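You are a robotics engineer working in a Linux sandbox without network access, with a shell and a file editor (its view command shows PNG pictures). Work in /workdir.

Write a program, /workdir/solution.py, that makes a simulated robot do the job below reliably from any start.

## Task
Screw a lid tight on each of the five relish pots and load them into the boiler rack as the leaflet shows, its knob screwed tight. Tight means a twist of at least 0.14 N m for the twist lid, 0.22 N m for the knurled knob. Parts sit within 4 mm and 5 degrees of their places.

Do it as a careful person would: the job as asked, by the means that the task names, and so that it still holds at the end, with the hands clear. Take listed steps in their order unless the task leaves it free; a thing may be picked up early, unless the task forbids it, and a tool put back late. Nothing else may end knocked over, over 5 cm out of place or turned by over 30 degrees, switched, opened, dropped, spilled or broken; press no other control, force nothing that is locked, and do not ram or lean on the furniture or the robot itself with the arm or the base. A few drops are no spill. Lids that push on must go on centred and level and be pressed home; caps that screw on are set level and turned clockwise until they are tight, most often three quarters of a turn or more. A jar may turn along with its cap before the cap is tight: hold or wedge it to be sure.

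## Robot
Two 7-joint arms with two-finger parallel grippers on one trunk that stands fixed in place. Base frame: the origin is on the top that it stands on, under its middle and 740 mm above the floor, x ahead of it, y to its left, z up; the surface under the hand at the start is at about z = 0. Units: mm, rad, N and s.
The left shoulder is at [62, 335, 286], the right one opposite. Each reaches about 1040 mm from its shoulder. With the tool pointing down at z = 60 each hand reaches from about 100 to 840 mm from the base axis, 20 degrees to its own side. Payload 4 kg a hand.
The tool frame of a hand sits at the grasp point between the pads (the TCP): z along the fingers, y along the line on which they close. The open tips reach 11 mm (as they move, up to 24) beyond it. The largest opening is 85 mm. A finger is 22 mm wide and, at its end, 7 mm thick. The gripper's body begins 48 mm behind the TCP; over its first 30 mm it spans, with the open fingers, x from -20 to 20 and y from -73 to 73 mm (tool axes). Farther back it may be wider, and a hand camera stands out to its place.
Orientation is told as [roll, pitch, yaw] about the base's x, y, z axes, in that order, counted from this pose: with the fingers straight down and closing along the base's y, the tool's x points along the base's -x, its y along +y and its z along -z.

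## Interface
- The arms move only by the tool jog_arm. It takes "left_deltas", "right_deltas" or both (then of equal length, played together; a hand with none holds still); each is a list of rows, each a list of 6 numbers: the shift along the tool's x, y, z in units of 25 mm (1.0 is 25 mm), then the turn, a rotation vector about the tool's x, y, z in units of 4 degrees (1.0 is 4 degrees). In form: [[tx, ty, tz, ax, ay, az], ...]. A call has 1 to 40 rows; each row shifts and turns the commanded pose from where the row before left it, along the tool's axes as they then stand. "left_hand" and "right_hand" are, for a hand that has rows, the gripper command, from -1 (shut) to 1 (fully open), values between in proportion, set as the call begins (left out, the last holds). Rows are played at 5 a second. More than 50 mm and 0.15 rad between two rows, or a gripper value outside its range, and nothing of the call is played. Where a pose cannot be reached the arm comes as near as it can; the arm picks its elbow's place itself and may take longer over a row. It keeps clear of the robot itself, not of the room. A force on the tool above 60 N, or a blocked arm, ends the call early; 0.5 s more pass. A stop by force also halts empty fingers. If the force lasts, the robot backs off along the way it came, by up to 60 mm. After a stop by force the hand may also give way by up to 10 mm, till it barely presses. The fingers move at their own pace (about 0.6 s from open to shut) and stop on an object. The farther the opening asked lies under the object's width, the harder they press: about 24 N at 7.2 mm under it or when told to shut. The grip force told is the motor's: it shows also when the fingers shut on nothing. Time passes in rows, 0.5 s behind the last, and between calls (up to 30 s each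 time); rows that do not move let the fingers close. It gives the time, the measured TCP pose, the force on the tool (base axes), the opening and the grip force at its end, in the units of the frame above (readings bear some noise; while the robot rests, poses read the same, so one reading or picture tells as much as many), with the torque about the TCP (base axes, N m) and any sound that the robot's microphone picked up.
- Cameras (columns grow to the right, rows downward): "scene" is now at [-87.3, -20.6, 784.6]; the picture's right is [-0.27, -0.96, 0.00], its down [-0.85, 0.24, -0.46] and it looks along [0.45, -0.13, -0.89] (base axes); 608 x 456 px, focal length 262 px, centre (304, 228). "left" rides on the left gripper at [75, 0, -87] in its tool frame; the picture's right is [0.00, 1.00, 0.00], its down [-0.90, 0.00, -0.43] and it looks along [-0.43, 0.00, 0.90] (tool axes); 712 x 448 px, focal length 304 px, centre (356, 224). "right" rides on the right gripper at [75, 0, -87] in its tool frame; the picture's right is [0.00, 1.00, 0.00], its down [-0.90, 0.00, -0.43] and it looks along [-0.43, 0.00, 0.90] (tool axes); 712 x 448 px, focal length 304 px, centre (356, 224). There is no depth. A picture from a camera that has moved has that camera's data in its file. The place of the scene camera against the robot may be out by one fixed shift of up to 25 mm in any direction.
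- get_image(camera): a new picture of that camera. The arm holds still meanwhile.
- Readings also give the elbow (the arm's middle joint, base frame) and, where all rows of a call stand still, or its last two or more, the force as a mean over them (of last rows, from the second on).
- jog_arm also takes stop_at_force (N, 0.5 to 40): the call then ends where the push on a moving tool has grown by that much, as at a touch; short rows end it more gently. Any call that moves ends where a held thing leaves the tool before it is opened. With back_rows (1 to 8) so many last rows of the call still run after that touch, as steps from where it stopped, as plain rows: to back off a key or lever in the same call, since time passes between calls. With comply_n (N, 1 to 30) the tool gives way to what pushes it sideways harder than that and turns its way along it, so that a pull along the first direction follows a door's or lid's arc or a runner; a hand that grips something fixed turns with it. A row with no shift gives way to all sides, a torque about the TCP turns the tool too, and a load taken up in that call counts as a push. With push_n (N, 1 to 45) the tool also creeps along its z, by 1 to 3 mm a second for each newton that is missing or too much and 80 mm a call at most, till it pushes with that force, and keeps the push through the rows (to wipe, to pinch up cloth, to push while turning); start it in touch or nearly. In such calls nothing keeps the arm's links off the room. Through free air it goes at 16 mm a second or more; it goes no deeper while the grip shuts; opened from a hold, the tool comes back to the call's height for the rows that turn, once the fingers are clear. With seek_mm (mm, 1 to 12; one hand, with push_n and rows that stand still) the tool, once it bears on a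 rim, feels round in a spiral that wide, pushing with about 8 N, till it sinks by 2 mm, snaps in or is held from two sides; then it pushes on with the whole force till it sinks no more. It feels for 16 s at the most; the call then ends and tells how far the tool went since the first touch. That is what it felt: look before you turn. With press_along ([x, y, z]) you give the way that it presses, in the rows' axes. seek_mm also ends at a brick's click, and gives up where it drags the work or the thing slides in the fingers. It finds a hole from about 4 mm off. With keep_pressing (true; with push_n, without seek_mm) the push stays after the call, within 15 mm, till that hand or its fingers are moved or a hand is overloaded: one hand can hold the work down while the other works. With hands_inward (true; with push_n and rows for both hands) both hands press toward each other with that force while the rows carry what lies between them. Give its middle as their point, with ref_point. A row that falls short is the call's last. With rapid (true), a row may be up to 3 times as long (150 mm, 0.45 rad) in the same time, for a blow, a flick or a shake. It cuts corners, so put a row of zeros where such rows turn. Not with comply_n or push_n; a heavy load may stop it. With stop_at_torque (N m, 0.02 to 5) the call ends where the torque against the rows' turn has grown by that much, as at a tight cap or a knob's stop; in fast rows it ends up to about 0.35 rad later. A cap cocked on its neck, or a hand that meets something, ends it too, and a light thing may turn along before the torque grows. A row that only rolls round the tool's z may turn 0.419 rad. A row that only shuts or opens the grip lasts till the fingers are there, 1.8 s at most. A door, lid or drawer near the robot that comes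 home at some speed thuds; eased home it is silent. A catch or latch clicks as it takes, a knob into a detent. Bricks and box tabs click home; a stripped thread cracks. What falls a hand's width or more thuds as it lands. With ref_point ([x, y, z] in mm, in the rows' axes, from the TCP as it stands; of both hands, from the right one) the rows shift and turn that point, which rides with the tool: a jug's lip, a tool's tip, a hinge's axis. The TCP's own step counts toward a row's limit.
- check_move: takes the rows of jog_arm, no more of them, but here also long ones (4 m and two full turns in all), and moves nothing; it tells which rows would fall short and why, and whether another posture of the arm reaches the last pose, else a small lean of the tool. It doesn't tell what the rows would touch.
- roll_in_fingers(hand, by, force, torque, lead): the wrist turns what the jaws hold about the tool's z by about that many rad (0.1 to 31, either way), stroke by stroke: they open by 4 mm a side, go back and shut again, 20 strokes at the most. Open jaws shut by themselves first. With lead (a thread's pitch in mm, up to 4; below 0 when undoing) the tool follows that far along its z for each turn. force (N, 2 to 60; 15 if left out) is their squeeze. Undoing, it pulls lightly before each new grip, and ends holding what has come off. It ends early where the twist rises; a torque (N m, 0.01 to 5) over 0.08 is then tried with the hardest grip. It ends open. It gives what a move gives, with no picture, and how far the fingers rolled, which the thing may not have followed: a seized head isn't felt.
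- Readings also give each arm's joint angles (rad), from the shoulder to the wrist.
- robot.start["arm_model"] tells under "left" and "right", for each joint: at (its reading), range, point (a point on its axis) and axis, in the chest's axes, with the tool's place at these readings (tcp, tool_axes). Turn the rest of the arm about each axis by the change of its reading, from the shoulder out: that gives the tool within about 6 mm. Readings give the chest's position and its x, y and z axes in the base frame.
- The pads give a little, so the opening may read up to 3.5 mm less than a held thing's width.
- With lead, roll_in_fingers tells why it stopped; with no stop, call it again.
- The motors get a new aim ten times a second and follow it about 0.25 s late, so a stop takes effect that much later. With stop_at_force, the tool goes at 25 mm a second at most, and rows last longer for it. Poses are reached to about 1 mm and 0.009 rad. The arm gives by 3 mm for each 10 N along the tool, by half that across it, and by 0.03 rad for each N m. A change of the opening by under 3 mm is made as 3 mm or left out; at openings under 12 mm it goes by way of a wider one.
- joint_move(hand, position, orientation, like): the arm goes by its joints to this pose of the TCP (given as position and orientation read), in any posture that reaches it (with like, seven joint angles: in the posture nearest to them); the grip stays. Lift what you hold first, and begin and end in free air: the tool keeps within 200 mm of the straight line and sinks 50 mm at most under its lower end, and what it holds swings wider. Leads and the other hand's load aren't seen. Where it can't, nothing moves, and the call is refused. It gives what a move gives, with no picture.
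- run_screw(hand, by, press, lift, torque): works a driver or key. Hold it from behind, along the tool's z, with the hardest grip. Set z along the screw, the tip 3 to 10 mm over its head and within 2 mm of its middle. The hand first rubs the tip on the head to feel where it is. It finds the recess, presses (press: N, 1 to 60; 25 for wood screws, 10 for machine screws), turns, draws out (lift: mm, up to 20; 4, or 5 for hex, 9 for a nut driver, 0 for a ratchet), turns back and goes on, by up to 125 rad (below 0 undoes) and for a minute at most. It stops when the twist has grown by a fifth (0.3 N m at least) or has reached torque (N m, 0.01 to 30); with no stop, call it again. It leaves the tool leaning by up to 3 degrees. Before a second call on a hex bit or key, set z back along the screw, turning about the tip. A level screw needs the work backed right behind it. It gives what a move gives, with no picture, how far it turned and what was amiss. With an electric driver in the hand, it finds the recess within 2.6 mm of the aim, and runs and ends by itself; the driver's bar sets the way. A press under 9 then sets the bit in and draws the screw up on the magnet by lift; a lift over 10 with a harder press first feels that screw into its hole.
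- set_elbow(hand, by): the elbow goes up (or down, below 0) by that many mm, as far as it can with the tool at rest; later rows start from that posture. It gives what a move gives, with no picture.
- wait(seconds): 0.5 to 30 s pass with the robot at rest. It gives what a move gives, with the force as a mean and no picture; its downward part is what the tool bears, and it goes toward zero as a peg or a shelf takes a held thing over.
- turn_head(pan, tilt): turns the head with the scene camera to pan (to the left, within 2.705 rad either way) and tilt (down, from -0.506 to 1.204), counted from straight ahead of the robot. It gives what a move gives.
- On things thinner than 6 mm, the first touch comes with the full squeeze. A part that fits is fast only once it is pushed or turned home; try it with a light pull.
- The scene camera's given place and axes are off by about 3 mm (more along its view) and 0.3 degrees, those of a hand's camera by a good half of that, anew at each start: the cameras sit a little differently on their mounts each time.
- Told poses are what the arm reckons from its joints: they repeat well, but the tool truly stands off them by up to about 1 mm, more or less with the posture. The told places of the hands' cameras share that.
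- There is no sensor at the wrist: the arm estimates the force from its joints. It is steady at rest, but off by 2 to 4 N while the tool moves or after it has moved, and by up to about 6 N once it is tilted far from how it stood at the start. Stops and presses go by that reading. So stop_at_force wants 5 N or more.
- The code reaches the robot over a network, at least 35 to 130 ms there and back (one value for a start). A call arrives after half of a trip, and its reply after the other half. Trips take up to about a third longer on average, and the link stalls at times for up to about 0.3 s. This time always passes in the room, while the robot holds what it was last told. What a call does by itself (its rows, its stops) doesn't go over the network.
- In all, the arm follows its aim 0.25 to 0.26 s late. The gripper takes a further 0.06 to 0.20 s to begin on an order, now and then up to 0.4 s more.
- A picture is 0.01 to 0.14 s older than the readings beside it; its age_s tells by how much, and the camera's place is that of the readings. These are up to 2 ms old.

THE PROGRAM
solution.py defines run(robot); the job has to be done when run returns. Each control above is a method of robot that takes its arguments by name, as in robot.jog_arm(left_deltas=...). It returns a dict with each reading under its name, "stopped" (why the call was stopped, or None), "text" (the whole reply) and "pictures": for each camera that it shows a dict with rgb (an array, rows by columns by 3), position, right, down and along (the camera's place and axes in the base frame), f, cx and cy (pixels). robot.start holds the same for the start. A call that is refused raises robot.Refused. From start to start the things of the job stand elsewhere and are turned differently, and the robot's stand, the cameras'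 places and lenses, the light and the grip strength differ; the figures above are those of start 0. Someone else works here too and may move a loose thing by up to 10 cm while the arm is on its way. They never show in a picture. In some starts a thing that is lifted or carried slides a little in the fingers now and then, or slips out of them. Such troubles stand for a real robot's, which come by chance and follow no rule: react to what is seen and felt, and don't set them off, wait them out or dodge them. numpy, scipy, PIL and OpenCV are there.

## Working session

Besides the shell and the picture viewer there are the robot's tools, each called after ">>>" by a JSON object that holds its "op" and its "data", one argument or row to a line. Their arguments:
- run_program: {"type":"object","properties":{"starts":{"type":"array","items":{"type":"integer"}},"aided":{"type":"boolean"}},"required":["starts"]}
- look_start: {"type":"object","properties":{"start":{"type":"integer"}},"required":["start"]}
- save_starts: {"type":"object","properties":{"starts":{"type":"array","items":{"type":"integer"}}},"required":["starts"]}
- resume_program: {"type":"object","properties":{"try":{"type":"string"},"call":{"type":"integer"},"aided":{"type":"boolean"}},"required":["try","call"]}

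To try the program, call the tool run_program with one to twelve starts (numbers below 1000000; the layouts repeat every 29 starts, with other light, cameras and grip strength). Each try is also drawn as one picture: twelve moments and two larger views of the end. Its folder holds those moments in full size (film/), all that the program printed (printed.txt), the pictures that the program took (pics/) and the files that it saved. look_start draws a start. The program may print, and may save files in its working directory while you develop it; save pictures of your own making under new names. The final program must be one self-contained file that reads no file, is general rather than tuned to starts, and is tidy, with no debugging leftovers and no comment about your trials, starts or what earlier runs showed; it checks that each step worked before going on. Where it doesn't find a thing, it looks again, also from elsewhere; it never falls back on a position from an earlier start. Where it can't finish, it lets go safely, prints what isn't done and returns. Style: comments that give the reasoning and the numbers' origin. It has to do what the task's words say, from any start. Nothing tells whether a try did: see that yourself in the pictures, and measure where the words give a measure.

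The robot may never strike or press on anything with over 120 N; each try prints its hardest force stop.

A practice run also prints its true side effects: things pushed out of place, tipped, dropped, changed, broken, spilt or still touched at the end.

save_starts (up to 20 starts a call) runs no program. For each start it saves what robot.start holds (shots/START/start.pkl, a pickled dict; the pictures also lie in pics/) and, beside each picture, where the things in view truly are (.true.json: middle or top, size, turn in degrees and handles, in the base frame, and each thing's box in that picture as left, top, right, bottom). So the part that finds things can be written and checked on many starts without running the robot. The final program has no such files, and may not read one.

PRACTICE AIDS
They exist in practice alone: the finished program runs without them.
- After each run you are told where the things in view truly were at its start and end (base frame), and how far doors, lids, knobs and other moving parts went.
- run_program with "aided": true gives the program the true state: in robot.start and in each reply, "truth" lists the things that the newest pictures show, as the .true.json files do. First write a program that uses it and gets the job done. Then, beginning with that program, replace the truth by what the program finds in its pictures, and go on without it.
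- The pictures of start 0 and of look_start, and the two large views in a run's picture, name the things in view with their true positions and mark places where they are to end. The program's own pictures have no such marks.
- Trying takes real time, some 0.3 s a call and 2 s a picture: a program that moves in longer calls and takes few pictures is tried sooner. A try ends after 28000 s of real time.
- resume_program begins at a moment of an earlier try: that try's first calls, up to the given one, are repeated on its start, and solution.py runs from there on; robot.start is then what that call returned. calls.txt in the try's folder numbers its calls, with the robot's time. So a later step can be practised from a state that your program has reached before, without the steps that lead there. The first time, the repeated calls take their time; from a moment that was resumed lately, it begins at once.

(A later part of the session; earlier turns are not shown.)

```bash
cd /workdir && sed -n 1,420p solution.py
```

```text
"""Load the boiler rack in the leaflet's order: divider, pots, lids, clamp disc, knob.

Lengths are in mm, angles in rad, and places in the base frame, with the table at z = 0.
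The parts' sizes were measured in close pictures and with the fingers' opening.
"""
import heapq
from collections import Counter, defaultdict
from copy import copy
from dataclasses import dataclass, replace
from functools import lru_cache
from itertools import chain, islice, product
from math import acos, atan2, cos, pi, radians, sin, sqrt, tan

import cv2
import numpy as np
from scipy.optimize import differential_evolution, least_squares, minimize
from scipy.spatial.transform import Rotation

UP = np.array([0.0, 0.0, 1.0])


class Trouble(Exception):
    """A step did not go as it should; the message says how."""


def heading(angle):
    return np.array([cos(angle), sin(angle), 0.0])


def wrap(angle, period=2 * pi):
    return (angle + period / 2) % period - period / 2


def apart(a, b):
    """Distance between two places as seen from above."""
    return float(np.hypot(a[0] - b[0], a[1] - b[1]))


def swung(place, axis, angle):
    """The place after a turn about the vertical through another."""
    return axis + Rotation.from_rotvec(angle * UP).apply(place - axis)


def circle(radius, z, count):
    angles = np.arange(count) * 2 * pi / count
    return np.column_stack([radius * np.cos(angles), radius * np.sin(angles), np.full(count, z)])


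# ---------------------------------------------------------------------------- the parts

@dataclass(frozen=True)
class Kind:
    name: str
    count: int
    solids: tuple        # stacked cylinders (radius, top) that enclose it
    width: float = 0.0   # what the opening reads when it is held
    tips: float = 0.0    # height of the fingertips over its foot when it is held

    @property
    def radius(self):
        return self.solids[0][0]

    @property
    def height(self):
        return self.solids[-1][1]

    def on_its_side(self):
        """The same part when it lies on its side and is pinched by its ends."""
        solid = float(np.hypot(self.radius, self.height / 2)), 2 * self.radius
        return replace(self, solids=(solid,), width=self.height, tips=self.radius)


RACK = Kind("rack", 1, ((94, 4), (7, 103)))
# Taken by the hub, with the tips clear of the rings and the palm clear of the rack's stud.
DIVIDER = Kind("divider", 1, ((88, 29), (12.5, 52)), width=24, tips=33)
# Taken by the body, which ends 50 up, with the tips over the divider's rings.
POT = Kind("pot", 5, ((27, 68),), width=54, tips=33)
# The fingers thicken 5 mm over their tips; held so high, they pass over the neighbouring lids.
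LID = Kind("lid", 5, ((26.5, 11),), width=52, tips=3.5)
DISC = Kind("disc", 1, ((69.5, 3), (13, 18)), width=26, tips=5)
KNOB = Kind("knob", 1, ((18, 33),), width=36, tips=15)
KINDS = (RACK, DISC, DIVIDER, POT, LID, KNOB)   # in the order in which they are told apart
# A pot with its lid on is taken by the lid, with the tips just over the glass's shoulder.
CLOSED_POT = Kind("closed pot", 5, ((27, 70.3),), width=52, tips=53)
POTS = (POT, CLOSED_POT)
# An open pot that has jammed between the others has only its neck free.
POT_BY_NECK = Kind("pot", 5, ((27, 68),), width=46, tips=53)

FIFTH = 2 * pi / 5
RING_ORBIT = 56.0              # from the divider's hub to the middle of a ring
RING_PLAY = 1.5                # how far a pot can stand from that middle
RING_TO_HOLES = radians(-18)   # the leaflet shows the rings so far from the rack's straight rows of holes
PLATE_TOP, RING_TOP, POST_TOP, STUD_TOP = 4.0, 33.0, 75.0, 103.0
LID_STARTS, LID_HOME = 66.3, 63.3   # a lid's foot where its thread begins, and half a turn later
KNOB_STARTS, KNOB_HOME = 100.7, 93.0   # the same for the knob, which takes six turns
KNOB_PITCH = 1.25                   # M8


@dataclass(eq=False)
class Thing:
    kind: Kind
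    foot: np.ndarray     # the middle of its underside
    angle: float = 0.0   # towards a ring (divider) or along a straight row of holes (rack)
    blur: float = 0.0    # how far off its place may be
    done: bool = False   # screwed tight or, for the divider, turned as the leaflet shows

    def ring(self, index):
        return self.foot + RING_ORBIT * heading(self.angle + index * FIFTH)


# These parts may come to lie another way up when they fall. Their shapes are given as cylinders
# (colour, radius, from, to) along the axis, about its middle. Of a pot only the relish shows.
SHAPES = {LID: [("gold", 25.8, -5, 5)],
          KNOB: [("black", 12, -15, 8), ("black", 17, 8, 15)],
          POT: [("red", 24.5, -30, 17), ("red", 21.3, 17, 30)],
          CLOSED_POT: [("red", 24.5, -33, 14), ("red", 21.3, 14, 23), ("gold", 25.8, 23, 33)]}
# What each is then held as, and how far along the axis; the first way is the better one.
HOLDS = {LID: [(LID, 0)], KNOB: [(KNOB, 10)],
         POT: [(POT, -6), (POT_BY_NECK, 28)], CLOSED_POT: [(POT, -9), (CLOSED_POT, 28)]}


@dataclass
class Fallen:
    kind: Kind
    middle: np.ndarray
    turn: Rotation       # from upright

    @property
    def axis(self):
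        return self.turn.apply(UP)

    def hulls(self):
        return [self.middle + self.turn.apply(np.vstack([circle(radius, z, 16) for z in ends]))
                for _, radius, *ends in SHAPES[self.kind]]

    @property
    def bottom(self):
        return np.vstack(self.hulls())[:, 2].min()


# ---------------------------------------------------------------------------- the arms

# From the robot's arm model: the shoulder, the three lengths from there to the TCP, and the
# distances from shoulder to wrist that the elbow's range leaves, less a margin.
SHOULDER = np.array([60.0, 330.0, 286.0])
UPPER_ARM, FOREARM, HAND = 421.0, 314.0, 310.0
NEAREST, FARTHEST = 255.0, 722.0
WIDE_OPEN = 85.0
PAD_HALF_WIDTH = 11.0
CAMERA = np.array([75.0, 0.0, -87.0])   # in tool axes


def tip_reach(opening):
    """How far the fingertips lie beyond the TCP: they swing on 57 mm links, from 11 to 24."""
    return 10.7 + 0.96 * (sqrt(57.15 ** 2 - (opening / 2 - 4.9) ** 2) - 43)


@dataclass(frozen=True)
class Pose:
    """A tool pose whose fingers close level, so that a held thing stays upright.

    yaw is the heading of the camera's side; with lean the fingers point that way.
    """
    at: np.ndarray
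    yaw: float
    lean: float = 0.0

    @property
    def axes(self):
        x = heading(self.yaw) * cos(self.lean) + UP * sin(self.lean)
        z = heading(self.yaw) * sin(self.lean) - UP * cos(self.lean)
        return np.column_stack([x, heading(self.yaw - pi / 2), z])

    def moved(self, shift):
        return Pose(self.at + shift, self.yaw, self.lean)

    def raised(self, by):
        return self.moved(UP * by)

    def level(self, z):
        return self.raised(z - self.at[2])

    def back(self, by):
        return self.moved(-by * self.axes[:, 2])

    def approach(self):
        """Poses along the fingers' own line, closely enough spaced to check the way in."""
        return [self.back(by) for by in (0, 15, 30, 55, 90)]


def holding(kind, foot, yaw, lean):
    """The pose in which the pads' middle line, 10 mm behind the tips, crosses the thing's axis."""
    crossing = foot + UP * (kind.tips + PAD_HALF_WIDTH * abs(sin(lean)) + 10 * cos(lean))
    return Pose(crossing, yaw, lean).back(tip_reach(kind.width) - 10)


def line(start, end, step=40.0):
    """Poses along a straight move, within a row's limits of 50 mm and 0.15 rad."""
    shift, turn, tilt = end.at - start.at, wrap(end.yaw - start.yaw), end.lean - start.lean
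    count = int(max(np.linalg.norm(shift) / step, np.hypot(turn, tilt) / 0.125)) + 1
    return [Pose(start.at + shift * s, start.yaw + turn * s, start.lean + tilt * s)
            for s in np.arange(1, count + 1) / count]


@lru_cache
def hand_spheres(opening):
    """Spheres (x, y, z, radius) in tool axes that stand for the fingers, body, camera and wrist."""
    tip, face = tip_reach(opening), opening / 2
    half = [(x, face + 3.5, tip - back, 3.5) for x in (-8, 0, 8) for back in (3.5, 12, 22, 33)]
    half += [(x, face + 9, tip - back, 5) for x in (-3, 3) for back in (10, 20, 30, 40)]
    half += [(x, face + out, tip - back, 8) for x in (-8, 8) for out, back in ((12, 44), (26, 50))]
    half += [(x, y, z, 13) for x in (-8, 8) for y in (20, 40, 60) for z in (-60, -80)]
    half += [(x, y, -92, 20) for x in (50, 78) for y in (10, 30)]
    middle = [(0, 0, -60, 13), (0, 0, -105, 40)] + [(0, 0, z, 46) for z in (-150, -200, -250, -HAND)]
    return np.array(half + [(x, -y, z, r) for x, y, z, r in half] + middle, float)


@dataclass
class Load:
    thing: Thing
    offset: np.ndarray   # its foot in tool axes
    lean: float          # the tool's lean, with which it stands upright
    angle: float         # its angle less the tool's yaw


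class Arm:
    def __init__(self, link, name):
        self.link, self.name = link, name
        self.side = 1 if name == "left" else -1
        self.shoulder = SHOULDER * [1, self.side, 1]
        self.load = None
        self.opening = self.opening_sent = WIDE_OPEN   # a new opening goes out with the next rows
        self.aim_at, self.aim_axes = self.at, self.axes

    def reading(self, name):
        return np.array(self.link.readings[f"{self.name}_{name}"], float)

    @property
    def at(self):
        return self.reading("position")

    @property
    def axes(self):
        return Rotation.from_euler("xyz", self.reading("orientation")).as_matrix() @ np.diag([-1.0, 1, -1])

    @property
    def width(self):
        return float(self.reading("grip_width"))

    @property
    def twist(self):
        """The torque on the tool about the vertical. Its offset is steady only while the arm rests."""
        return float(self.reading("ft_torque")[2])

    @property
    def turned_over(self):
        """Whether the shoulder or the wrist is in its mirrored posture, half a turn round in two joints."""
        _, raised, upper_roll, _, fore_roll, *_ = self.reading("joint angles")
        return (raised < 0 and abs(upper_roll) > 1.2) or abs(fore_roll) > 2

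    @property
    def pose(self):
        """The commanded pose. The last joint's reading tells which way round the wrist is wound."""
        x, y, z = self.aim_axes.T
        roughly = self.azimuth(self.aim_at) - 0.7 * self.side * self.reading("joint angles")[6]
        return Pose(self.aim_at, roughly + wrap(atan2(y[0], -y[1]) - roughly), atan2(x[2], -z[2]))

    def azimuth(self, place):
        """The heading from the shoulder. With that yaw the last joint is in the middle of its range."""
        return atan2(place[1] - self.shoulder[1], place[0] - self.shoulder[0])

    def yaws(self, place, yaw, period, limit=radians(130)):
        """The yaws that differ from this by whole periods and twist the wrist within a limit, least first."""
        least = wrap(yaw - self.azimuth(place), period)
        twists = sorted(least + period * np.arange(-2, 3), key=abs)
        return [self.azimuth(place) + twist for twist in twists if abs(twist) <= limit]

    def polar(self, pose):
        """A pose as seen from the shoulder: azimuth, distance, height, twist and lean."""
        azimuth = self.azimuth(pose.at)
        return np.array([azimuth, apart(pose.at, self.shoulder), pose.at[2], pose.yaw - azimuth, pose.lean])

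    def cartesian(self, corner):
        azimuth, distance, z, twist, lean = corner
        return Pose(self.shoulder + distance * heading(azimuth), azimuth + twist, lean).level(z)

    def sweep(self, corners, step):
        """Poses that run evenly between polar corners: they stay in reach and within the wrist's stops."""
        poses = [self.cartesian(corners[0])]
        for a, b in zip(corners, corners[1:]):
            pieces = int(max(abs(b[0] - a[0]) / 0.3, abs(b[3] - a[3]) / 1.2)) + 1
            for corner in np.linspace(a, b, pieces + 1)[1:]:
                poses += line(poses[-1], self.cartesian(corner), step)
        return poses

    def joints(self, pose):
        """Elbow and wrist with the elbow straight up, or None if the pose is out of reach."""
        along = pose.axes[:, 2]
        wrist = pose.at - HAND * along
        span = np.linalg.norm(wrist - self.shoulder)
        if not NEAREST < span < FARTHEST or apart(wrist, self.shoulder) < 120:
            return None
        out = (wrist - self.shoulder) / span
        up = (UP - out * out[2]) / sqrt(1 - out[2] ** 2)
        ahead = (span ** 2 + UPPER_ARM ** 2 - FOREARM ** 2) / (2 * span)
        elbow = self.shoulder + out * ahead + up * sqrt(UPPER_ARM ** 2 - ahead ** 2)
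        # The wrist bends by 2.04 rad at most.
        return (elbow, wrist) if (wrist - elbow) @ along > FOREARM * cos(1.98) else None

    def cramp(self, pose):
        """By how much the wrist is too near the shoulder for the elbow to stay up of itself."""
        return max(0.0, 350 - apart(pose.back(HAND).at, self.shoulder))

    def winds(self, pose):
        """Whether the wrist would bend more to the side than down, from where it may turn over."""
        elbow, wrist = self.joints(pose)
        side, along = heading(self.azimuth(wrist) + pi / 2), pose.axes[:, 2]
        return abs(along @ side) > max(0.1, 2 * along @ np.cross(side, wrist - elbow) / FOREARM)

    def spheres(self, pose, opening, load=None):
        """Spheres for the hand with its load, and for the arm with the elbow first; None if out of reach."""
        joints = self.joints(pose)
        if joints is None:
            return None
        hand = hand_spheres(opening).copy()
        hand[:, :3] = pose.at + hand[:, :3] @ pose.axes.T
        if load:
            foot = pose.at + pose.axes @ load.offset
            radius, top = load.thing.kind.solids[0]
            rim = [circle(r - 3, z, int(r / 3)) for r in np.arange(radius, 10, -20) for z in (3, top)]
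            rim = foot + np.vstack(rim)
            hand = np.vstack([hand, np.column_stack([rim, np.full(len(rim), 3)])])
        elbow, wrist = joints
        links = np.vstack([np.linspace(elbow, (self.shoulder + elbow) / 2, 5), np.linspace(elbow, wrist, 7)])
        return hand, np.column_stack([links, np.full(len(links), 46)])

    def pose_for(self, foot, yaw):
        """The pose that puts the load's foot there."""
        pose = Pose(foot, yaw, self.load.lean)
        return pose.moved(-pose.axes @ self.load.offset)

    def load_foot(self):
        return self.at + self.axes @ self.load.offset

    def carried(self):
        """The load as it now stands."""
        return replace(self.load.thing, foot=self.load_foot(), angle=self.pose.yaw + self.load.angle)

    def rows(self, poses):
        at, axes, rows = self.aim_at, self.aim_axes, []
        for pose in poses:
            turn = Rotation.from_matrix(axes.T @ pose.axes).as_rotvec(degrees=True)
            rows.append([*(axes.T @ (pose.at - at) / 25), *(turn / 4)])
            at, axes = pose.at, pose.axes
        return np.array(rows).tolist()

    def play(self, rows, **options):
        """Play rows and keep track of the commanded pose. Returns why it stopped, or None."""
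        if self.opening != self.opening_sent:
            options[f"{self.name}_hand"] = min(2 * self.opening / WIDE_OPEN - 1, 1.0)
        stopped = self.link.call("jog_arm", **{f"{self.name}_deltas": rows}, **options)["stopped"]
        self.opening_sent = self.opening
        for row in np.array(rows):
            self.aim_at = self.aim_at + self.aim_axes @ row[:3] * 25
            self.aim_axes = self.aim_axes @ Rotation.from_rotvec(row[3:] * 4, degrees=True).as_matrix()
        # The tool scatters by half a mm round its aim, so a reading corrects the reckoned aim
        # only in part. After a stop or a larger miss the reading is all there is to go by.
        miss = Rotation.from_matrix(self.aim_axes.T @ self.axes).as_rotvec()
        lost = stopped or np.linalg.norm(self.at - self.aim_at) > 2 or np.linalg.norm(miss) > 0.02
        trust = 1.0 if lost else 0.3
        self.aim_at = self.aim_at + trust * (self.at - self.aim_at)
        self.aim_axes = self.aim_axes @ Rotation.from_rotvec(trust * miss).as_matrix()
        return stopped

    def follow(self, poses):
        """Move through free air. Two rows of rest at the end let the next picture be still."""
        poses = poses + poses[-1:] * 2
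        for first in range(0, len(poses), 40):
            stopped = self.play(self.rows(poses[first:first + 40]))
            if stopped:
                raise Trouble(f"the {self.name} arm {stopped}")

    def go(self, *corners, step=30.0, within=4.0):
        """Move in straight lines, and correct until the tool is within so many mm of the last pose."""
        goal = corners[-1]
        for _ in range(4):
            self.follow([pose for a, b in zip((self.pose, *corners), corners) for pose in line(a, b, step)])
            if np.linalg.norm(self.at - goal.at) < within:
                return
            corners = [goal]
        if np.linalg.norm(self.at - goal.at) > 4:
            raise Trouble(f"the {self.name} hand did not get to its aim")

    def feel(self, pose, step=2.0):
        """Move until something is touched; 7 N is over the 4 N that the estimate may be off."""
        step = max(step, np.linalg.norm(pose.at - self.aim_at) / 38)
        return bool(self.play(self.rows(line(self.pose, pose, step)), stop_at_force=7))

    def spin(self, angle, per_row, **options):
        """Turn clockwise, as seen from above, about the tool's own axis."""
        count = int(np.ceil(abs(angle) / per_row))
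        return self.play([[0, 0, 0, 0, 0, float(np.degrees(angle)) / count / 4]] * count, **options)

    def press(self, force, **options):
        """Push straight down on the spot."""
        return self.play([[0] * 6] * 5, push_n=force, press_along=(-self.aim_axes[2]).tolist(), **options)

    def ease(self):
        """Take a push of 6 N off: the arm has given by 1.8 mm under it."""
        self.play([[0, 0, -1.8 / 25, 0, 0, 0]])

    def grip(self, opening):
        self.opening = opening
        self.play([[0] * 6] * 2)

    def can_follow(self, poses):
        """Ask the robot, which also knows its own body and its present posture."""
        rows = self.rows(poses[:-1][::len(poses) // 39 + 1] + poses[-1:])
        return "every row is in reach" in self.link.call("check_move", **{f"{self.name}_deltas": rows})["text"]
```

>>> {"op": "run_program", "data": {
  "starts": [295,296,297,298,299,300,301,302,303,304,305,306],
  "aided": false
}}

```text
start 295: the program ran to its end; ended at 1187 s after 607 calls; force stops 0; side effects: none; picture: runs/075_start295/film.png
truly, at the start (base frame, mm): boiler rack middle [262.0, -22.0, 52.0], turned -89.0 degrees; ring divider middle [139.0, -496.0, 26.0], turned -107.0 degrees; relish pot middle [14.0, 104.0, 34.0], turned -132.0 degrees; relish pot middle [160.0, 209.0, 34.0], turned -73.0 degrees; relish pot middle [246.0, 245.0, 34.0], turned -16.0 degrees; relish pot middle [104.0, 84.0, 34.0], turned -67.0 degrees; relish pot middle [271.0, 121.0, 34.0], turned 89.0 degrees; clamp disc middle [401.0, 356.0, 9.0], turned 27.0 degrees; twist lid middle [84.0, -148.0, 6.0], turned -74.0 degrees; twist lid middle [82.0, -57.0, 6.0], turned -175.0 degrees; twist lid middle [402.0, -64.0, 6.0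], turned -82.0 degrees; twist lid middle [270.0, -183.0, 6.0], turned 127.0 degrees; twist lid middle [366.0, -209.0, 6.0], turned 168.0 degrees; knurled knob middle [308.0, -285.0, 17.0], turned 75.0 degrees; leaflet middle [559.0, -47.0, 133.0], turned -87.0 degrees
truly, at the end (base frame, mm): boiler rack middle [262.0, -22.0, 52.0], turned -89.0 degrees; ring divider middle [260.0, -27.0, 30.0], turned -17.0 degrees; relish pot middle [306.0, 14.0, 38.0], turned -5.0 degrees; relish pot middle [245.0, -74.0, 38.0], turned -55.0 degrees; relish pot middle [308.0, -53.0, 38.0], turned -112.0 degrees; relish pot middle [207.0, -22.0, 38.0], turned 35.0 degrees; relish pot middle [242.0, 32.0, 38.0], turned 154.0 degrees; clamp disc middle [261.0, -21.0, 84.0], turned -38.0 degrees; twist lid middle [306.0, 14.0, 69.0], turned 50.0 degrees; twist lid middle [245.0, -74.0, 69.0], turned 151.0 degrees; twist lid middle [242.0, 32.0, 69.0], turned 166.0 degrees; twist lid middle [207.0, -22.0, 69.0], turned 104.0 degrees; twist lid middle [308.0, -53.0, 69.0], turned 112.0 degrees; knurled knob middle [262.0, -22.0, 110.0], turned -149.0 degrees
The rack is loaded.

start 296: the program ran to its end; ended at 1097 s after 636 calls; force stops 0; side effects: none; picture: runs/075_start296/film.png
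truly, at the start (base frame, mm): boiler rack middle [529.0, 246.0, 52.0], turned 2.0 degrees; ring divider middle [123.0, 184.0, 26.0], turned 178.0 degrees; relish pot middle [597.0, 70.0, 34.0], turned 75.0 degrees; relish pot middle [695.0, 274.0, 34.0], turned -6.0 degrees; relish pot middle [806.0, 313.0, 34.0], turned -173.0 degrees; relish pot middle [693.0, 125.0, 34.0], turned 158.0 degrees; relish pot middle [965.0, 306.0, 34.0], turned -68.0 degrees; clamp disc middle [947.0, 72.0, 9.0], turned 155.0 degrees; twist lid middle [332.0, 370.0, 6.0], turned -164.0 degrees; twist lid middle [359.0, 16.0, 6.0], turned 68.0 degrees; twist lid middle [350.0, 165.0, 6.0], turned -171.0 degrees; twist lid middle [452.0, 392.0, 6.0], turned -171.0 degrees; twist lid middle [478.0, 35.0, 6.0], turned 56.0 degrees; knurled knob middle [268.0, 122.0, 17.0], turned -163.0 degrees; leaflet middle [626.0, -161.0, 133.0], turned 176.0 degrees
truly, at the end (base frame, mm): boiler rack middle [531.0, 246.0, 52.0], turned 2.0 degrees; ring divider middle [528.0, 250.0, 30.0], turned -142.0 degrees; relish pot middle [562.0, 292.0, 38.0], turned 78.0 degrees; relish pot middle [479.0, 226.0, 38.0], turned -130.0 degrees; relish pot middle [497.0, 289.0, 38.0], turned 133.0 degrees; relish pot middle [534.0, 190.0, 38.0], turned -139.0 degrees; clamp disc middle [531.0, 246.0, 84.0], turned 159.0 degrees; twist lid middle [534.0, 190.0, 69.0], turned 105.0 degrees; twist lid middle [585.0, 231.0, 69.0], turned 18.0 degrees; twist lid middle [497.0, 289.0, 69.0], turned 166.0 degrees; twist lid middle [562.0, 292.0, 69.0], turned 69.0 degrees; twist lid middle [479.0, 226.0, 69.0], turned 33.0 degrees; knurled knob middle [531.0, 246.0, 110.0], turned -38.0 degrees; leaflet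 middle [626.0, -161.0, 133.0], turned 176.0 degrees
The rack is loaded.

start 297: the program ran to its end; ended at 1139 s after 612 calls; force stops 0; side effects: none; picture: runs/075_start297/film.png
truly, at the start (base frame, mm): boiler rack middle [337.0, -141.0, 52.0], turned -84.0 degrees; ring divider middle [416.0, -551.0, 26.0], turned -165.0 degrees; relish pot middle [324.0, 163.0, 34.0], turned 148.0 degrees; relish pot middle [367.0, 43.0, 34.0], turned -8.0 degrees; relish pot middle [91.0, 231.0, 34.0], turned -115.0 degrees; relish pot middle [141.0, 23.0, 34.0], turned 9.0 degrees; relish pot middle [191.0, 136.0, 34.0], turned 142.0 degrees; clamp disc middle [358.0, 301.0, 9.0], turned 0.0 degrees; twist lid middle [258.0, -461.0, 6.0], turned -102.0 degrees; twist lid middle [191.0, -328.0, 6.0], turned -124.0 degrees; twist lid middle [273.0, -323.0, 6.0], turned -87.0 degrees; twist lid middle [101.0, -128.0, 6.0], turned 161.0 degrees; twist lid middle [358.0, -332.0, 6.0], turned 161.0 degrees; knurled knob middle [492.0, -375.0, 17.0], turned 7.0 degrees; leaflet middle [605.0, -99.0, 133.0], turned -82.0 degrees
truly, at the end (base frame, mm): boiler rack middle [338.0, -141.0, 52.0], turned -84.0 degrees; ring divider middle [333.0, -141.0, 30.0], turned -86.0 degrees; relish pot middle [325.0, -194.0, 38.0], turned 100.0 degrees; relish pot middle [316.0, -88.0, 38.0], turned 73.0 degrees; relish pot middle [381.0, -104.0, 38.0], turned -32.0 degrees; relish pot middle [283.0, -144.0, 38.0], turned -22.0 degrees; relish pot middle [387.0, -170.0, 38.0], turned -175.0 degrees; clamp disc middle [338.0, -141.0, 84.0], turned -54.0 degrees; twist lid middle [381.0, -104.0, 69.0], turned -105.0 degrees; twist lid middle [387.0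, -170.0, 69.0], turned -178.0 degrees; twist lid middle [283.0, -144.0, 69.0], turned 155.0 degrees; twist lid middle [325.0, -194.0, 69.0], turned 156.0 degrees; twist lid middle [316.0, -88.0, 69.0], turned 102.0 degrees; knurled knob middle [338.0, -141.0, 110.0], turned 147.0 degrees
The rack is loaded.

start 298: the program ran to its end; ended at 1136 s after 617 calls; force stops 0; side effects: none; picture: runs/075_start298/film.png
truly, at the start (base frame, mm): boiler rack middle [204.0, 7.0, 52.0], turned -2.0 degrees; ring divider middle [440.0, -408.0, 26.0], turned 120.0 degrees; relish pot middle [396.0, 246.0, 34.0], turned -94.0 degrees; relish pot middle [297.0, 236.0, 34.0], turned -32.0 degrees; relish pot middle [279.0, 335.0, 34.0], turned 173.0 degrees; relish pot middle [416.0, 121.0, 34.0], turned -123.0 degrees; relish pot middle [140.0, 208.0, 34.0], turned -31.0 degrees; clamp disc middle [443.0, 407.0, 9.0], turned -114.0 degrees; twist lid middle [406.0, -2.0, 6.0], turned 143.0 degrees; twist lid middle [152.0, -298.0, 6.0], turned -95.0 degrees; twist lid middle [243.0, -430.0, 6.0], turned -175.0 degrees; twist lid middle [313.0, -204.0, 6.0], turned 8.0 degrees; twist lid middle [124.0, -174.0, 6.0], turned -148.0 degrees; knurled knob middle [247.0, -266.0, 17.0], turned 4.0 degrees; leaflet middle [633.0, 16.0, 133.0], turned -92.0 degrees
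truly, at the end (base frame, mm): boiler rack middle [204.0, 7.0, 52.0], turned -2.0 degrees; ring divider middle [202.0, 12.0, 30.0], turned -147.0 degrees; relish pot middle [258.0, -11.0, 38.0], turned -67.0 degrees; relish pot middle [203.0, -48.0, 38.0], turned -77.0 degrees; relish pot middle [240.0, 52.0, 38.0], turned 54.0 degrees; relish pot middle [151.0, -9.0, 38.0], turned 119.0 degrees; relish pot middle [173.0, 53.0, 38.0], turned -17.0 degrees; clamp disc middle [204.0, 8.0, 84.0], turned 169.0 degrees; twist lid middle [151.0, -9.0, 69.0], turned 29.0 degrees; twist lid middle [258.0, -11.0, 69.0], turned -111.0 degrees; twist lid middle [240.0, 52.0, 69.0], turned 177.0 degrees; twist lid middle [203.0, -48.0, 69.0], turned -4.0 degrees; twist lid middle [173.0, 53.0, 69.0], turned 138.0 degrees; knurled knob middle [204.0, 7.0, 110.0], turned 108.0 degrees
The rack is loaded.

start 299: the program ran to its end; ended at 1174 s after 668 calls; force stops 0; side effects: none; picture: runs/075_start299/film.png
truly, at the start (base frame, mm): boiler rack middle [336.0, 80.0, 52.0], turned 92.0 degrees; ring divider middle [-114.0, 168.0, 26.0], turned 24.0 degrees; relish pot middle [636.0, 242.0, 34.0], turned -68.0 degrees; relish pot middle [687.0, 109.0, 34.0], turned 26.0 degrees; relish pot middle [529.0, 170.0, 34.0], turned -31.0 degrees; relish pot middle [587.0, -9.0, 34.0], turned 3.0 degrees; relish pot middle [406.0, -81.0, 34.0], turned -121.0 degrees; clamp disc middle [802.0, -43.0, 9.0], turned -72.0 degrees; twist lid middle [273.0, 236.0, 6.0], turned 155.0 degrees; twist lid middle [112.0, -182.0, 6.0], turned -16.0 degrees; twist lid middle [141.0, 242.0, 6.0], turned -74.0 degrees; twist lid middle [155.0, 159.0, 6.0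], turned 111.0 degrees; twist lid middle [307.0, -81.0, 6.0], turned -85.0 degrees; knurled knob middle [204.0, -74.0, 17.0], turned 106.0 degrees; leaflet middle [433.0, -259.0, 133.0], turned 179.0 degrees
truly, at the end (base frame, mm): boiler rack middle [336.0, 80.0, 52.0], turned 92.0 degrees; ring divider middle [342.0, 80.0, 30.0], turned 93.0 degrees; relish pot middle [356.0, 27.0, 38.0], turned -116.0 degrees; relish pot middle [393.0, 82.0, 38.0], turned 76.0 degrees; relish pot middle [288.0, 110.0, 38.0], turned -53.0 degrees; relish pot middle [293.0, 45.0, 38.0], turned 89.0 degrees; relish pot middle [350.0, 134.0, 38.0], turned -167.0 degrees; clamp disc middle [336.0, 81.0, 84.0], turned -87.0 degrees; twist lid middle [288.0, 110.0, 69.0], turned 71.0 degrees; twist lid middle [393.0, 82.0, 69.0], turned 89.0 degrees; twist lid middle [356.0, 27.0, 69.0], turned -117.0 degrees; twist lid middle [293.0, 45.0, 69.0], turned -16.0 degrees; twist lid middle [350.0, 134.0, 69.0], turned -132.0 degrees; knurled knob middle [336.0, 80.0, 110.0], turned -130.0 degrees; leaflet middle [433.0, -259.0, 133.0], turned 179.0 degrees
The rack is loaded.

start 300: the program ran to its end; ended at 1251 s after 730 calls; force stops 0; side effects: none; picture: runs/075_start300/film.png
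truly, at the start (base frame, mm): boiler rack middle [499.0, -189.0, 52.0], turned 17.0 degrees; ring divider middle [956.0, -88.0, 26.0], turned -92.0 degrees; relish pot middle [485.0, 0.0, 34.0], turned 103.0 degrees; relish pot middle [77.0, -70.0, 34.0], turned 8.0 degrees; relish pot middle [387.0, -15.0, 34.0], turned 9.0 degrees; relish pot middle [178.0, -295.0, 34.0], turned -90.0 degrees; relish pot middle [272.0, -212.0, 34.0], turned 42.0 degrees; clamp disc middle [221.0, 65.0, 9.0], turned 40.0 degrees; twist lid middle [685.0, -267.0, 6.0], turned 142.0 degrees; twist lid middle [785.0, -222.0, 6.0], turned -48.0 degrees; twist lid middle [585.0, 16.0, 6.0], turned -11.0 degrees; twist lid middle [678.0, -144.0, 6.0], turned 90.0 degrees; twist lid middle [752.0, -106.0, 6.0], turned 102.0 degrees; knurled knob middle [751.0, 24.0, 17.0], turned -25.0 degrees; leaflet middle [580.0, 211.0, 133.0], turned -5.0 degrees
truly, at the end (base frame, mm): boiler rack middle [499.0, -189.0, 52.0], turned 17.0 degrees; ring divider middle [495.0, -192.0, 30.0], turned -54.0 degrees; relish pot middle [556.0, -190.0, 38.0], turned 80.0 degrees; relish pot middle [455.0, -221.0, 38.0], turned 141.0 degrees; relish pot middle [516.0, -243.0, 38.0], turned -92.0 degrees; relish pot middle [456.0, -156.0, 38.0], turned -99.0 degrees; relish pot middle [518.0, -135.0, 38.0], turned 100.0 degrees; clamp disc middle [500.0, -189.0, 84.0], turned -5.0 degrees; twist lid middle [516.0, -243.0, 69.0], turned 74.0 degrees; twist lid middle [455.0, -221.0, 69.0], turned -111.0 degrees; twist lid middle [518.0, -135.0, 69.0], turned -51.0 degrees; twist lid middle [556.0, -190.0, 69.0], turned -11.0 degrees; twist lid middle [456.0, -156.0, 69.0], turned 45.0 degrees; knurled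 knob middle [499.0, -189.0, 110.0], turned 59.0 degrees; leaflet middle [580.0, 211.0, 133.0], turned -5.0 degrees
The rack is loaded.

start 301: the program ran to its end; ended at 1245 s after 679 calls; force stops 0; side effects: none; picture: runs/075_start301/film.png
truly, at the start (base frame, mm): boiler rack middle [265.0, -98.0, 52.0], turned -89.0 degrees; ring divider middle [144.0, -538.0, 26.0], turned 64.0 degrees; relish pot middle [207.0, 82.0, 34.0], turned 86.0 degrees; relish pot middle [181.0, 306.0, 34.0], turned -68.0 degrees; relish pot middle [464.0, -90.0, 34.0], turned 83.0 degrees; relish pot middle [253.0, 162.0, 34.0], turned 7.0 degrees; relish pot middle [339.0, 83.0, 34.0], turned -56.0 degrees; clamp disc middle [309.0, 303.0, 9.0], turned -94.0 degrees; twist lid middle [221.0, -280.0, 6.0], turned 90.0 degrees; twist lid middle [320.0, -264.0, 6.0], turned 50.0 degrees; twist lid middle [426.0, -279.0, 6.0], turned -130.0 degrees; twist lid middle [377.0, -409.0, 6.0], turned 58.0 degrees; twist lid middle [41.0, -190.0, 6.0], turned -15.0 degrees; knurled knob middle [336.0, -519.0, 17.0], turned 78.0 degrees; leaflet middle [627.0, -200.0, 133.0], turned -87.0 degrees
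truly, at the end (base frame, mm): boiler rack middle [265.0, -97.0, 52.0], turned -89.0 degrees; ring divider middle [270.0, -93.0, 30.0], turned 126.0 degrees; relish pot middle [247.0, -43.0, 38.0], turned 133.0 degrees; relish pot middle [311.0, -64.0, 38.0], turned -30.0 degrees; relish pot middle [248.0, -149.0, 38.0], turned 162.0 degrees; relish pot middle [310.0, -131.0, 38.0], turned 31.0 degrees; relish pot middle [210.0, -97.0, 38.0], turned -90.0 degrees; clamp disc middle [265.0, -97.0, 84.0], turned -152.0 degrees; twist lid middle [210.0, -97.0, 69.0], turned -2.0 degrees; twist lid middle [247.0, -43.0, 69.0], turned -38.0 degrees; twist lid middle [248.0, -149.0, 69.0], turned -133.0 degrees; twist lid middle [311.0, -64.0, 69.0], turned 31.0 degrees; twist lid middle [310.0, -131.0, 69.0], turned -114.0 degrees; knurled knob middle [265.0, -97.0, 110.0], turned -93.0 degrees
The rack is loaded.

start 302: the program ran to its end; ended at 1158 s after 619 calls; force stops 0; side effects: none; picture: runs/075_start302/film.png
truly, at the start (base frame, mm): boiler rack middle [220.0, -128.0, 52.0], turned 159.0 degrees; ring divider middle [386.0, -547.0, 26.0], turned 154.0 degrees; relish pot middle [310.0, 61.0, 34.0], turned -117.0 degrees; relish pot middle [398.0, 164.0, 34.0], turned 116.0 degrees; relish pot middle [163.0, 60.0, 34.0], turned -170.0 degrees; relish pot middle [290.0, 179.0, 34.0], turned -78.0 degrees; relish pot middle [172.0, 202.0, 34.0], turned 131.0 degrees; clamp disc middle [359.0, 367.0, 9.0], turned 134.0 degrees; twist lid middle [35.0, -166.0, 6.0], turned 65.0 degrees; twist lid middle [239.0, -308.0, 6.0], turned 32.0 degrees; twist lid middle [457.0, -388.0, 6.0], turned 174.0 degrees; twist lid middle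 [450.0, -270.0, 6.0], turned 147.0 degrees; twist lid middle [394.0, -44.0, 6.0], turned -167.0 degrees; knurled knob middle [450.0, -191.0, 17.0], turned -41.0 degrees; leaflet middle [615.0, -59.0, 133.0], turned -86.0 degrees
truly, at the end (base frame, mm): boiler rack middle [221.0, -128.0, 52.0], turned 159.0 degrees; ring divider middle [217.0, -125.0, 30.0], turned -128.0 degrees; relish pot middle [278.0, -130.0, 38.0], turned -164.0 degrees; relish pot middle [242.0, -75.0, 38.0], turned 52.0 degrees; relish pot middle [177.0, -94.0, 38.0], turned -84.0 degrees; relish pot middle [174.0, -159.0, 38.0], turned -169.0 degrees; relish pot middle [237.0, -182.0, 38.0], turned 125.0 degrees; clamp disc middle [221.0, -128.0, 84.0], turned 56.0 degrees; twist lid middle [174.0, -159.0, 69.0], turned 69.0 degrees; twist lid middle [177.0, -94.0, 69.0], turned 42.0 degrees; twist lid middle [242.0, -75.0, 69.0], turned 172.0 degrees; twist lid middle [237.0, -182.0, 69.0], turned 74.0 degrees; twist lid middle [278.0, -130.0, 69.0], turned 61.0 degrees; knurled knob middle [221.0, -128.0, 110.0], turned 86.0 degrees
The rack is loaded.

start 303: the program ran to its end; ended at 1113 s after 566 calls; force stops 0; side effects: none; picture: runs/075_start303/film.png
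truly, at the start (base frame, mm): boiler rack middle [327.0, 17.0, 52.0], turned -95.0 degrees; ring divider middle [273.0, -433.0, 26.0], turned -43.0 degrees; relish pot middle [169.0, 443.0, 34.0], turned -49.0 degrees; relish pot middle [292.0, 260.0, 34.0], turned 44.0 degrees; relish pot middle [58.0, 208.0, 34.0], turned -25.0 degrees; relish pot middle [184.0, 178.0, 34.0], turned 74.0 degrees; relish pot middle [422.0, 207.0, 34.0], turned 44.0 degrees; clamp disc middle [310.0, 445.0, 9.0], turned 88.0 degrees; twist lid middle [302.0, -135.0, 6.0], turned -70.0 degrees; twist lid middle [111.0, 37.0, 6.0], turned -179.0 degrees; twist lid middle [307.0, -261.0, 6.0], turned -17.0 degrees; twist lid middle [76.0, -95.0, 6.0], turned 36.0 degrees; twist lid middle [403.0, -174.0, 6.0], turned -72.0 degrees; knurled knob middle [426.0, -259.0, 17.0], turned -17.0 degrees; leaflet middle [612.0, -57.0, 133.0], turned -88.0 degrees
truly, at the end (base frame, mm): boiler rack middle [328.0, 16.0, 52.0], turned -96.0 degrees; ring divider middle [332.0, 13.0, 30.0], turned 49.0 degrees; relish pot middle [377.0, 44.0, 38.0], turned -55.0 degrees; relish pot middle [306.0, -34.0, 38.0], turned -41.0 degrees; relish pot middle [370.0, -20.0, 38.0], turned -146.0 degrees; relish pot middle [272.0, 22.0, 38.0], turned 132.0 degrees; relish pot middle [316.0, 71.0, 38.0], turned 2.0 degrees; clamp disc middle [328.0, 17.0, 84.0], turned 14.0 degrees; twist lid middle [316.0, 71.0, 69.0], turned -90.0 degrees; twist lid middle [306.0, -34.0, 69.0], turned 107.0 degrees; twist lid middle [377.0, 44.0, 69.0], turned -92.0 degrees; twist lid middle [370.0, -20.0, 69.0], turned -6.0 degrees; twist lid middle [272.0, 22.0, 69.0], turned -101.0 degrees; knurled knob middle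 [328.0, 16.0, 110.0], turned 119.0 degrees
The rack is loaded.

start 304: the program ran to its end; ended at 1166 s after 643 calls; force stops 0; side effects: none; picture: runs/075_start304/film.png
truly, at the start (base frame, mm): boiler rack middle [430.0, 50.0, 52.0], turned 180.0 degrees; ring divider middle [-4.0, 150.0, 26.0], turned 176.0 degrees; relish pot middle [637.0, -39.0, 34.0], turned -122.0 degrees; relish pot middle [766.0, 307.0, 34.0], turned 161.0 degrees; relish pot middle [754.0, 136.0, 34.0], turned -172.0 degrees; relish pot middle [470.0, -97.0, 34.0], turned 74.0 degrees; relish pot middle [453.0, 251.0, 34.0], turned 115.0 degrees; clamp disc middle [870.0, -49.0, 9.0], turned 179.0 degrees; twist lid middle [342.0, 196.0, 6.0], turned -172.0 degrees; twist lid middle [187.0, 106.0, 6.0], turned 178.0 degrees; twist lid middle [209.0, 250.0, 6.0], turned 101.0 degrees; twist lid middle [265.0, 72.0, 6.0], turned 164.0 degrees; twist lid middle [245.0, -21.0, 6.0], turned 96.0 degrees; knurled knob middle [395.0, -101.0, 17.0], turned -46.0 degrees; leaflet middle [452.0, -273.0, 133.0], turned 175.0 degrees
truly, at the end (base frame, mm): boiler rack middle [430.0, 50.0, 52.0], turned 180.0 degrees; ring divider middle [436.0, 51.0, 30.0], turned 107.0 degrees; relish pot middle [432.0, 105.0, 38.0], turned -159.0 degrees; relish pot middle [398.0, 5.0, 38.0], turned 57.0 degrees; relish pot middle [379.0, 67.0, 38.0], turned -167.0 degrees; relish pot middle [463.0, 3.0, 38.0], turned -180.0 degrees; relish pot middle [484.0, 66.0, 38.0], turned 154.0 degrees; clamp disc middle [430.0, 50.0, 84.0], turned -178.0 degrees; twist lid middle [484.0, 66.0, 69.0], turned 142.0 degrees; twist lid middle [379.0, 67.0, 69.0], turned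 128.0 degrees; twist lid middle [398.0, 5.0, 69.0], turned -2.0 degrees; twist lid middle [463.0, 3.0, 69.0], turned 70.0 degrees; twist lid middle [432.0, 105.0, 69.0], turned 79.0 degrees; knurled knob middle [430.0, 50.0, 110.0], turned 68.0 degrees; leaflet middle [452.0, -273.0, 133.0], turned 175.0 degrees
The rack is loaded.

start 305: the program ran to its end; ended at 1106 s after 570 calls; force stops 0; side effects: none; picture: runs/075_start305/film.png
truly, at the start (base frame, mm): boiler rack middle [300.0, 80.0, 52.0], turned -90.0 degrees; ring divider middle [365.0, -324.0, 26.0], turned 136.0 degrees; relish pot middle [421.0, 339.0, 34.0], turned -54.0 degrees; relish pot middle [109.0, 90.0, 34.0], turned 136.0 degrees; relish pot middle [452.0, 223.0, 34.0], turned -90.0 degrees; relish pot middle [149.0, 216.0, 34.0], turned 89.0 degrees; clamp disc middle [483.0, 548.0, 9.0], turned 54.0 degrees; twist lid middle [91.0, -25.0, 6.0], turned -96.0 degrees; twist lid middle [137.0, -203.0, 6.0], turned 155.0 degrees; twist lid middle [282.0, -76.0, 6.0], turned -157.0 degrees; twist lid middle [365.0, -102.0, 6.0], turned -90.0 degrees; twist lid middle [448.0, 71.0, 6.0], turned -12.0 degrees; knurled knob middle [454.0, -80.0, 17.0], turned 156.0 degrees; leaflet middle [621.0, 143.0, 133.0], turned -97.0 degrees
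truly, at the end (base frame, mm): boiler rack middle [300.0, 80.0, 52.0], turned -90.0 degrees; ring divider middle [299.0, 84.0, 30.0], turned -162.0 degrees; relish pot middle [346.0, 46.0, 38.0], turned -81.0 degrees; relish pot middle [285.0, 132.0, 38.0], turned 169.0 degrees; relish pot middle [345.0, 112.0, 38.0], turned 48.0 degrees; relish pot middle [282.0, 26.0, 38.0], turned -172.0 degrees; relish pot middle [245.0, 79.0, 38.0], turned 153.0 degrees; clamp disc middle [300.0, 79.0, 84.0], turned -19.0 degrees; twist lid middle [346.0, 46.0, 69.0], turned 162.0 degrees; twist lid middle [345.0, 112.0, 69.0], turned 27.0 degrees; twist lid middle [245.0, 79.0, 69.0], turned 85.0 degrees; twist lid middle [282.0, 26.0, 69.0], turned -143.0 degrees; twist lid middle [285.0, 132.0, 69.0], turned -127.0 degrees; knurled knob middle [300.0, 80.0, 110.0], turned -121.0 degrees
The rack is loaded.

start 306: the program ran to its end; ended at 1288 s after 725 calls; force stops 0; side effects: none; picture: runs/075_start306/film.png
truly, at the start (base frame, mm): boiler rack middle [470.0, -50.0, 52.0], turned 0.0 degrees; ring divider middle [900.0, -216.0, 26.0], turned -70.0 degrees; relish pot middle [302.0, -164.0, 34.0], turned -158.0 degrees; relish pot middle [516.0, 111.0, 34.0], turned -135.0 degrees; relish pot middle [61.0, -106.0, 34.0], turned 169.0 degrees; relish pot middle [281.0, 19.0, 34.0], turned -96.0 degrees; relish pot middle [236.0, -288.0, 34.0], turned -69.0 degrees; clamp disc middle [148.0, 73.0, 9.0], turned -171.0 degrees; twist lid middle [701.0, -41.0, 6.0], turned 65.0 degrees; twist lid middle [497.0, -205.0, 6.0], turned 107.0 degrees; twist lid middle [833.0, -18.0, 6.0], turned -125.0 degrees; twist lid middle [665.0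, -211.0, 6.0], turned 141.0 degrees; twist lid middle [635.0, 114.0, 6.0], turned 2.0 degrees; knurled knob middle [884.0, 111.0, 17.0], turned -162.0 degrees; leaflet middle [480.0, 287.0, 133.0], turned -5.0 degrees
truly, at the end (base frame, mm): boiler rack middle [470.0, -50.0, 52.0], turned 0.0 degrees; ring divider middle [467.0, -45.0, 30.0], turned -144.0 degrees; relish pot middle [437.0, -4.0, 38.0], turned -58.0 degrees; relish pot middle [504.0, -6.0, 38.0], turned -103.0 degrees; relish pot middle [525.0, -68.0, 38.0], turned -109.0 degrees; relish pot middle [419.0, -67.0, 38.0], turned -122.0 degrees; relish pot middle [471.0, -106.0, 38.0], turned 20.0 degrees; clamp disc middle [470.0, -50.0, 84.0], turned 145.0 degrees; twist lid middle [437.0, -4.0, 69.0], turned -19.0 degrees; twist lid middle [504.0, -6.0, 69.0], turned 43.0 degrees; twist lid middle [525.0, -68.0, 69.0], turned -163.0 degrees; twist lid middle [471.0, -106.0, 69.0], turned 41.0 degrees; twist lid middle [419.0, -67.0, 69.0], turned -105.0 degrees; knurled knob middle [470.0, -50.0, 110.0], turned -93.0 degrees; leaflet middle [480.0, 287.0, 133.0], turned -5.0 degrees
The rack is loaded.
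```

```bash
cd /workdir && cat dev/endchk.py | head -60; ls runs/075_start295 | head -20; python dev/endchk.py '075_*' 2>&1 | head -30; for d in runs/075_*; do echo $d $(cat $d/printed.txt | head -5); done
```

```text
"""end state against the nominal places in the rack's frame, from the aided logs"""
import sys,re,glob,numpy as np
for f in sorted(g for p in sys.argv[1:] for g in glob.glob(f'/workdir/runs/{p}/log.txt')):
    L=[l for l in open(f) if l.startswith('END')]
    if not L: continue
    T=[(k,*map(int,v)) for k,*v in re.findall(r'(\w)\((-?\d+),(-?\d+),(-?\d+) y(-?\d+) t(\d+)\)',L[-1])]
    R=[t for t in T if t[0]=='R']; V=[t for t in T if t[0]=='V']
    if not R or not V: print(f.split('/')[-2],'not in view'); continue
    R,V=R[0],V[0]; miss=(V[4]-R[4]+36)%72-36
    seats=np.array([[R[1]+56*np.cos(a),R[2]+56*np.sin(a)] for a in np.radians(R[4]-90+72*np.arange(5))])
    d=[round(float(np.linalg.norm(seats-t[1:3],axis=1).min()),1) for t in T if t[0]=='L']
    print(f.split('/')[-2],'divider off',miss,'lids off',d)
calls.txt
film
film.png
pics
printed.txt
solution.py
runs/075_start295 The rack is loaded.
runs/075_start296 The rack is loaded.
runs/075_start297 The rack is loaded.
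runs/075_start298 The rack is loaded.
runs/075_start299 The rack is loaded.
runs/075_start300 The rack is loaded.
runs/075_start301 The rack is loaded.
runs/075_start302 The rack is loaded.
runs/075_start303 The rack is loaded.
runs/075_start304 The rack is loaded.
runs/075_start305 The rack is loaded.
runs/075_start306 The rack is loaded.
```

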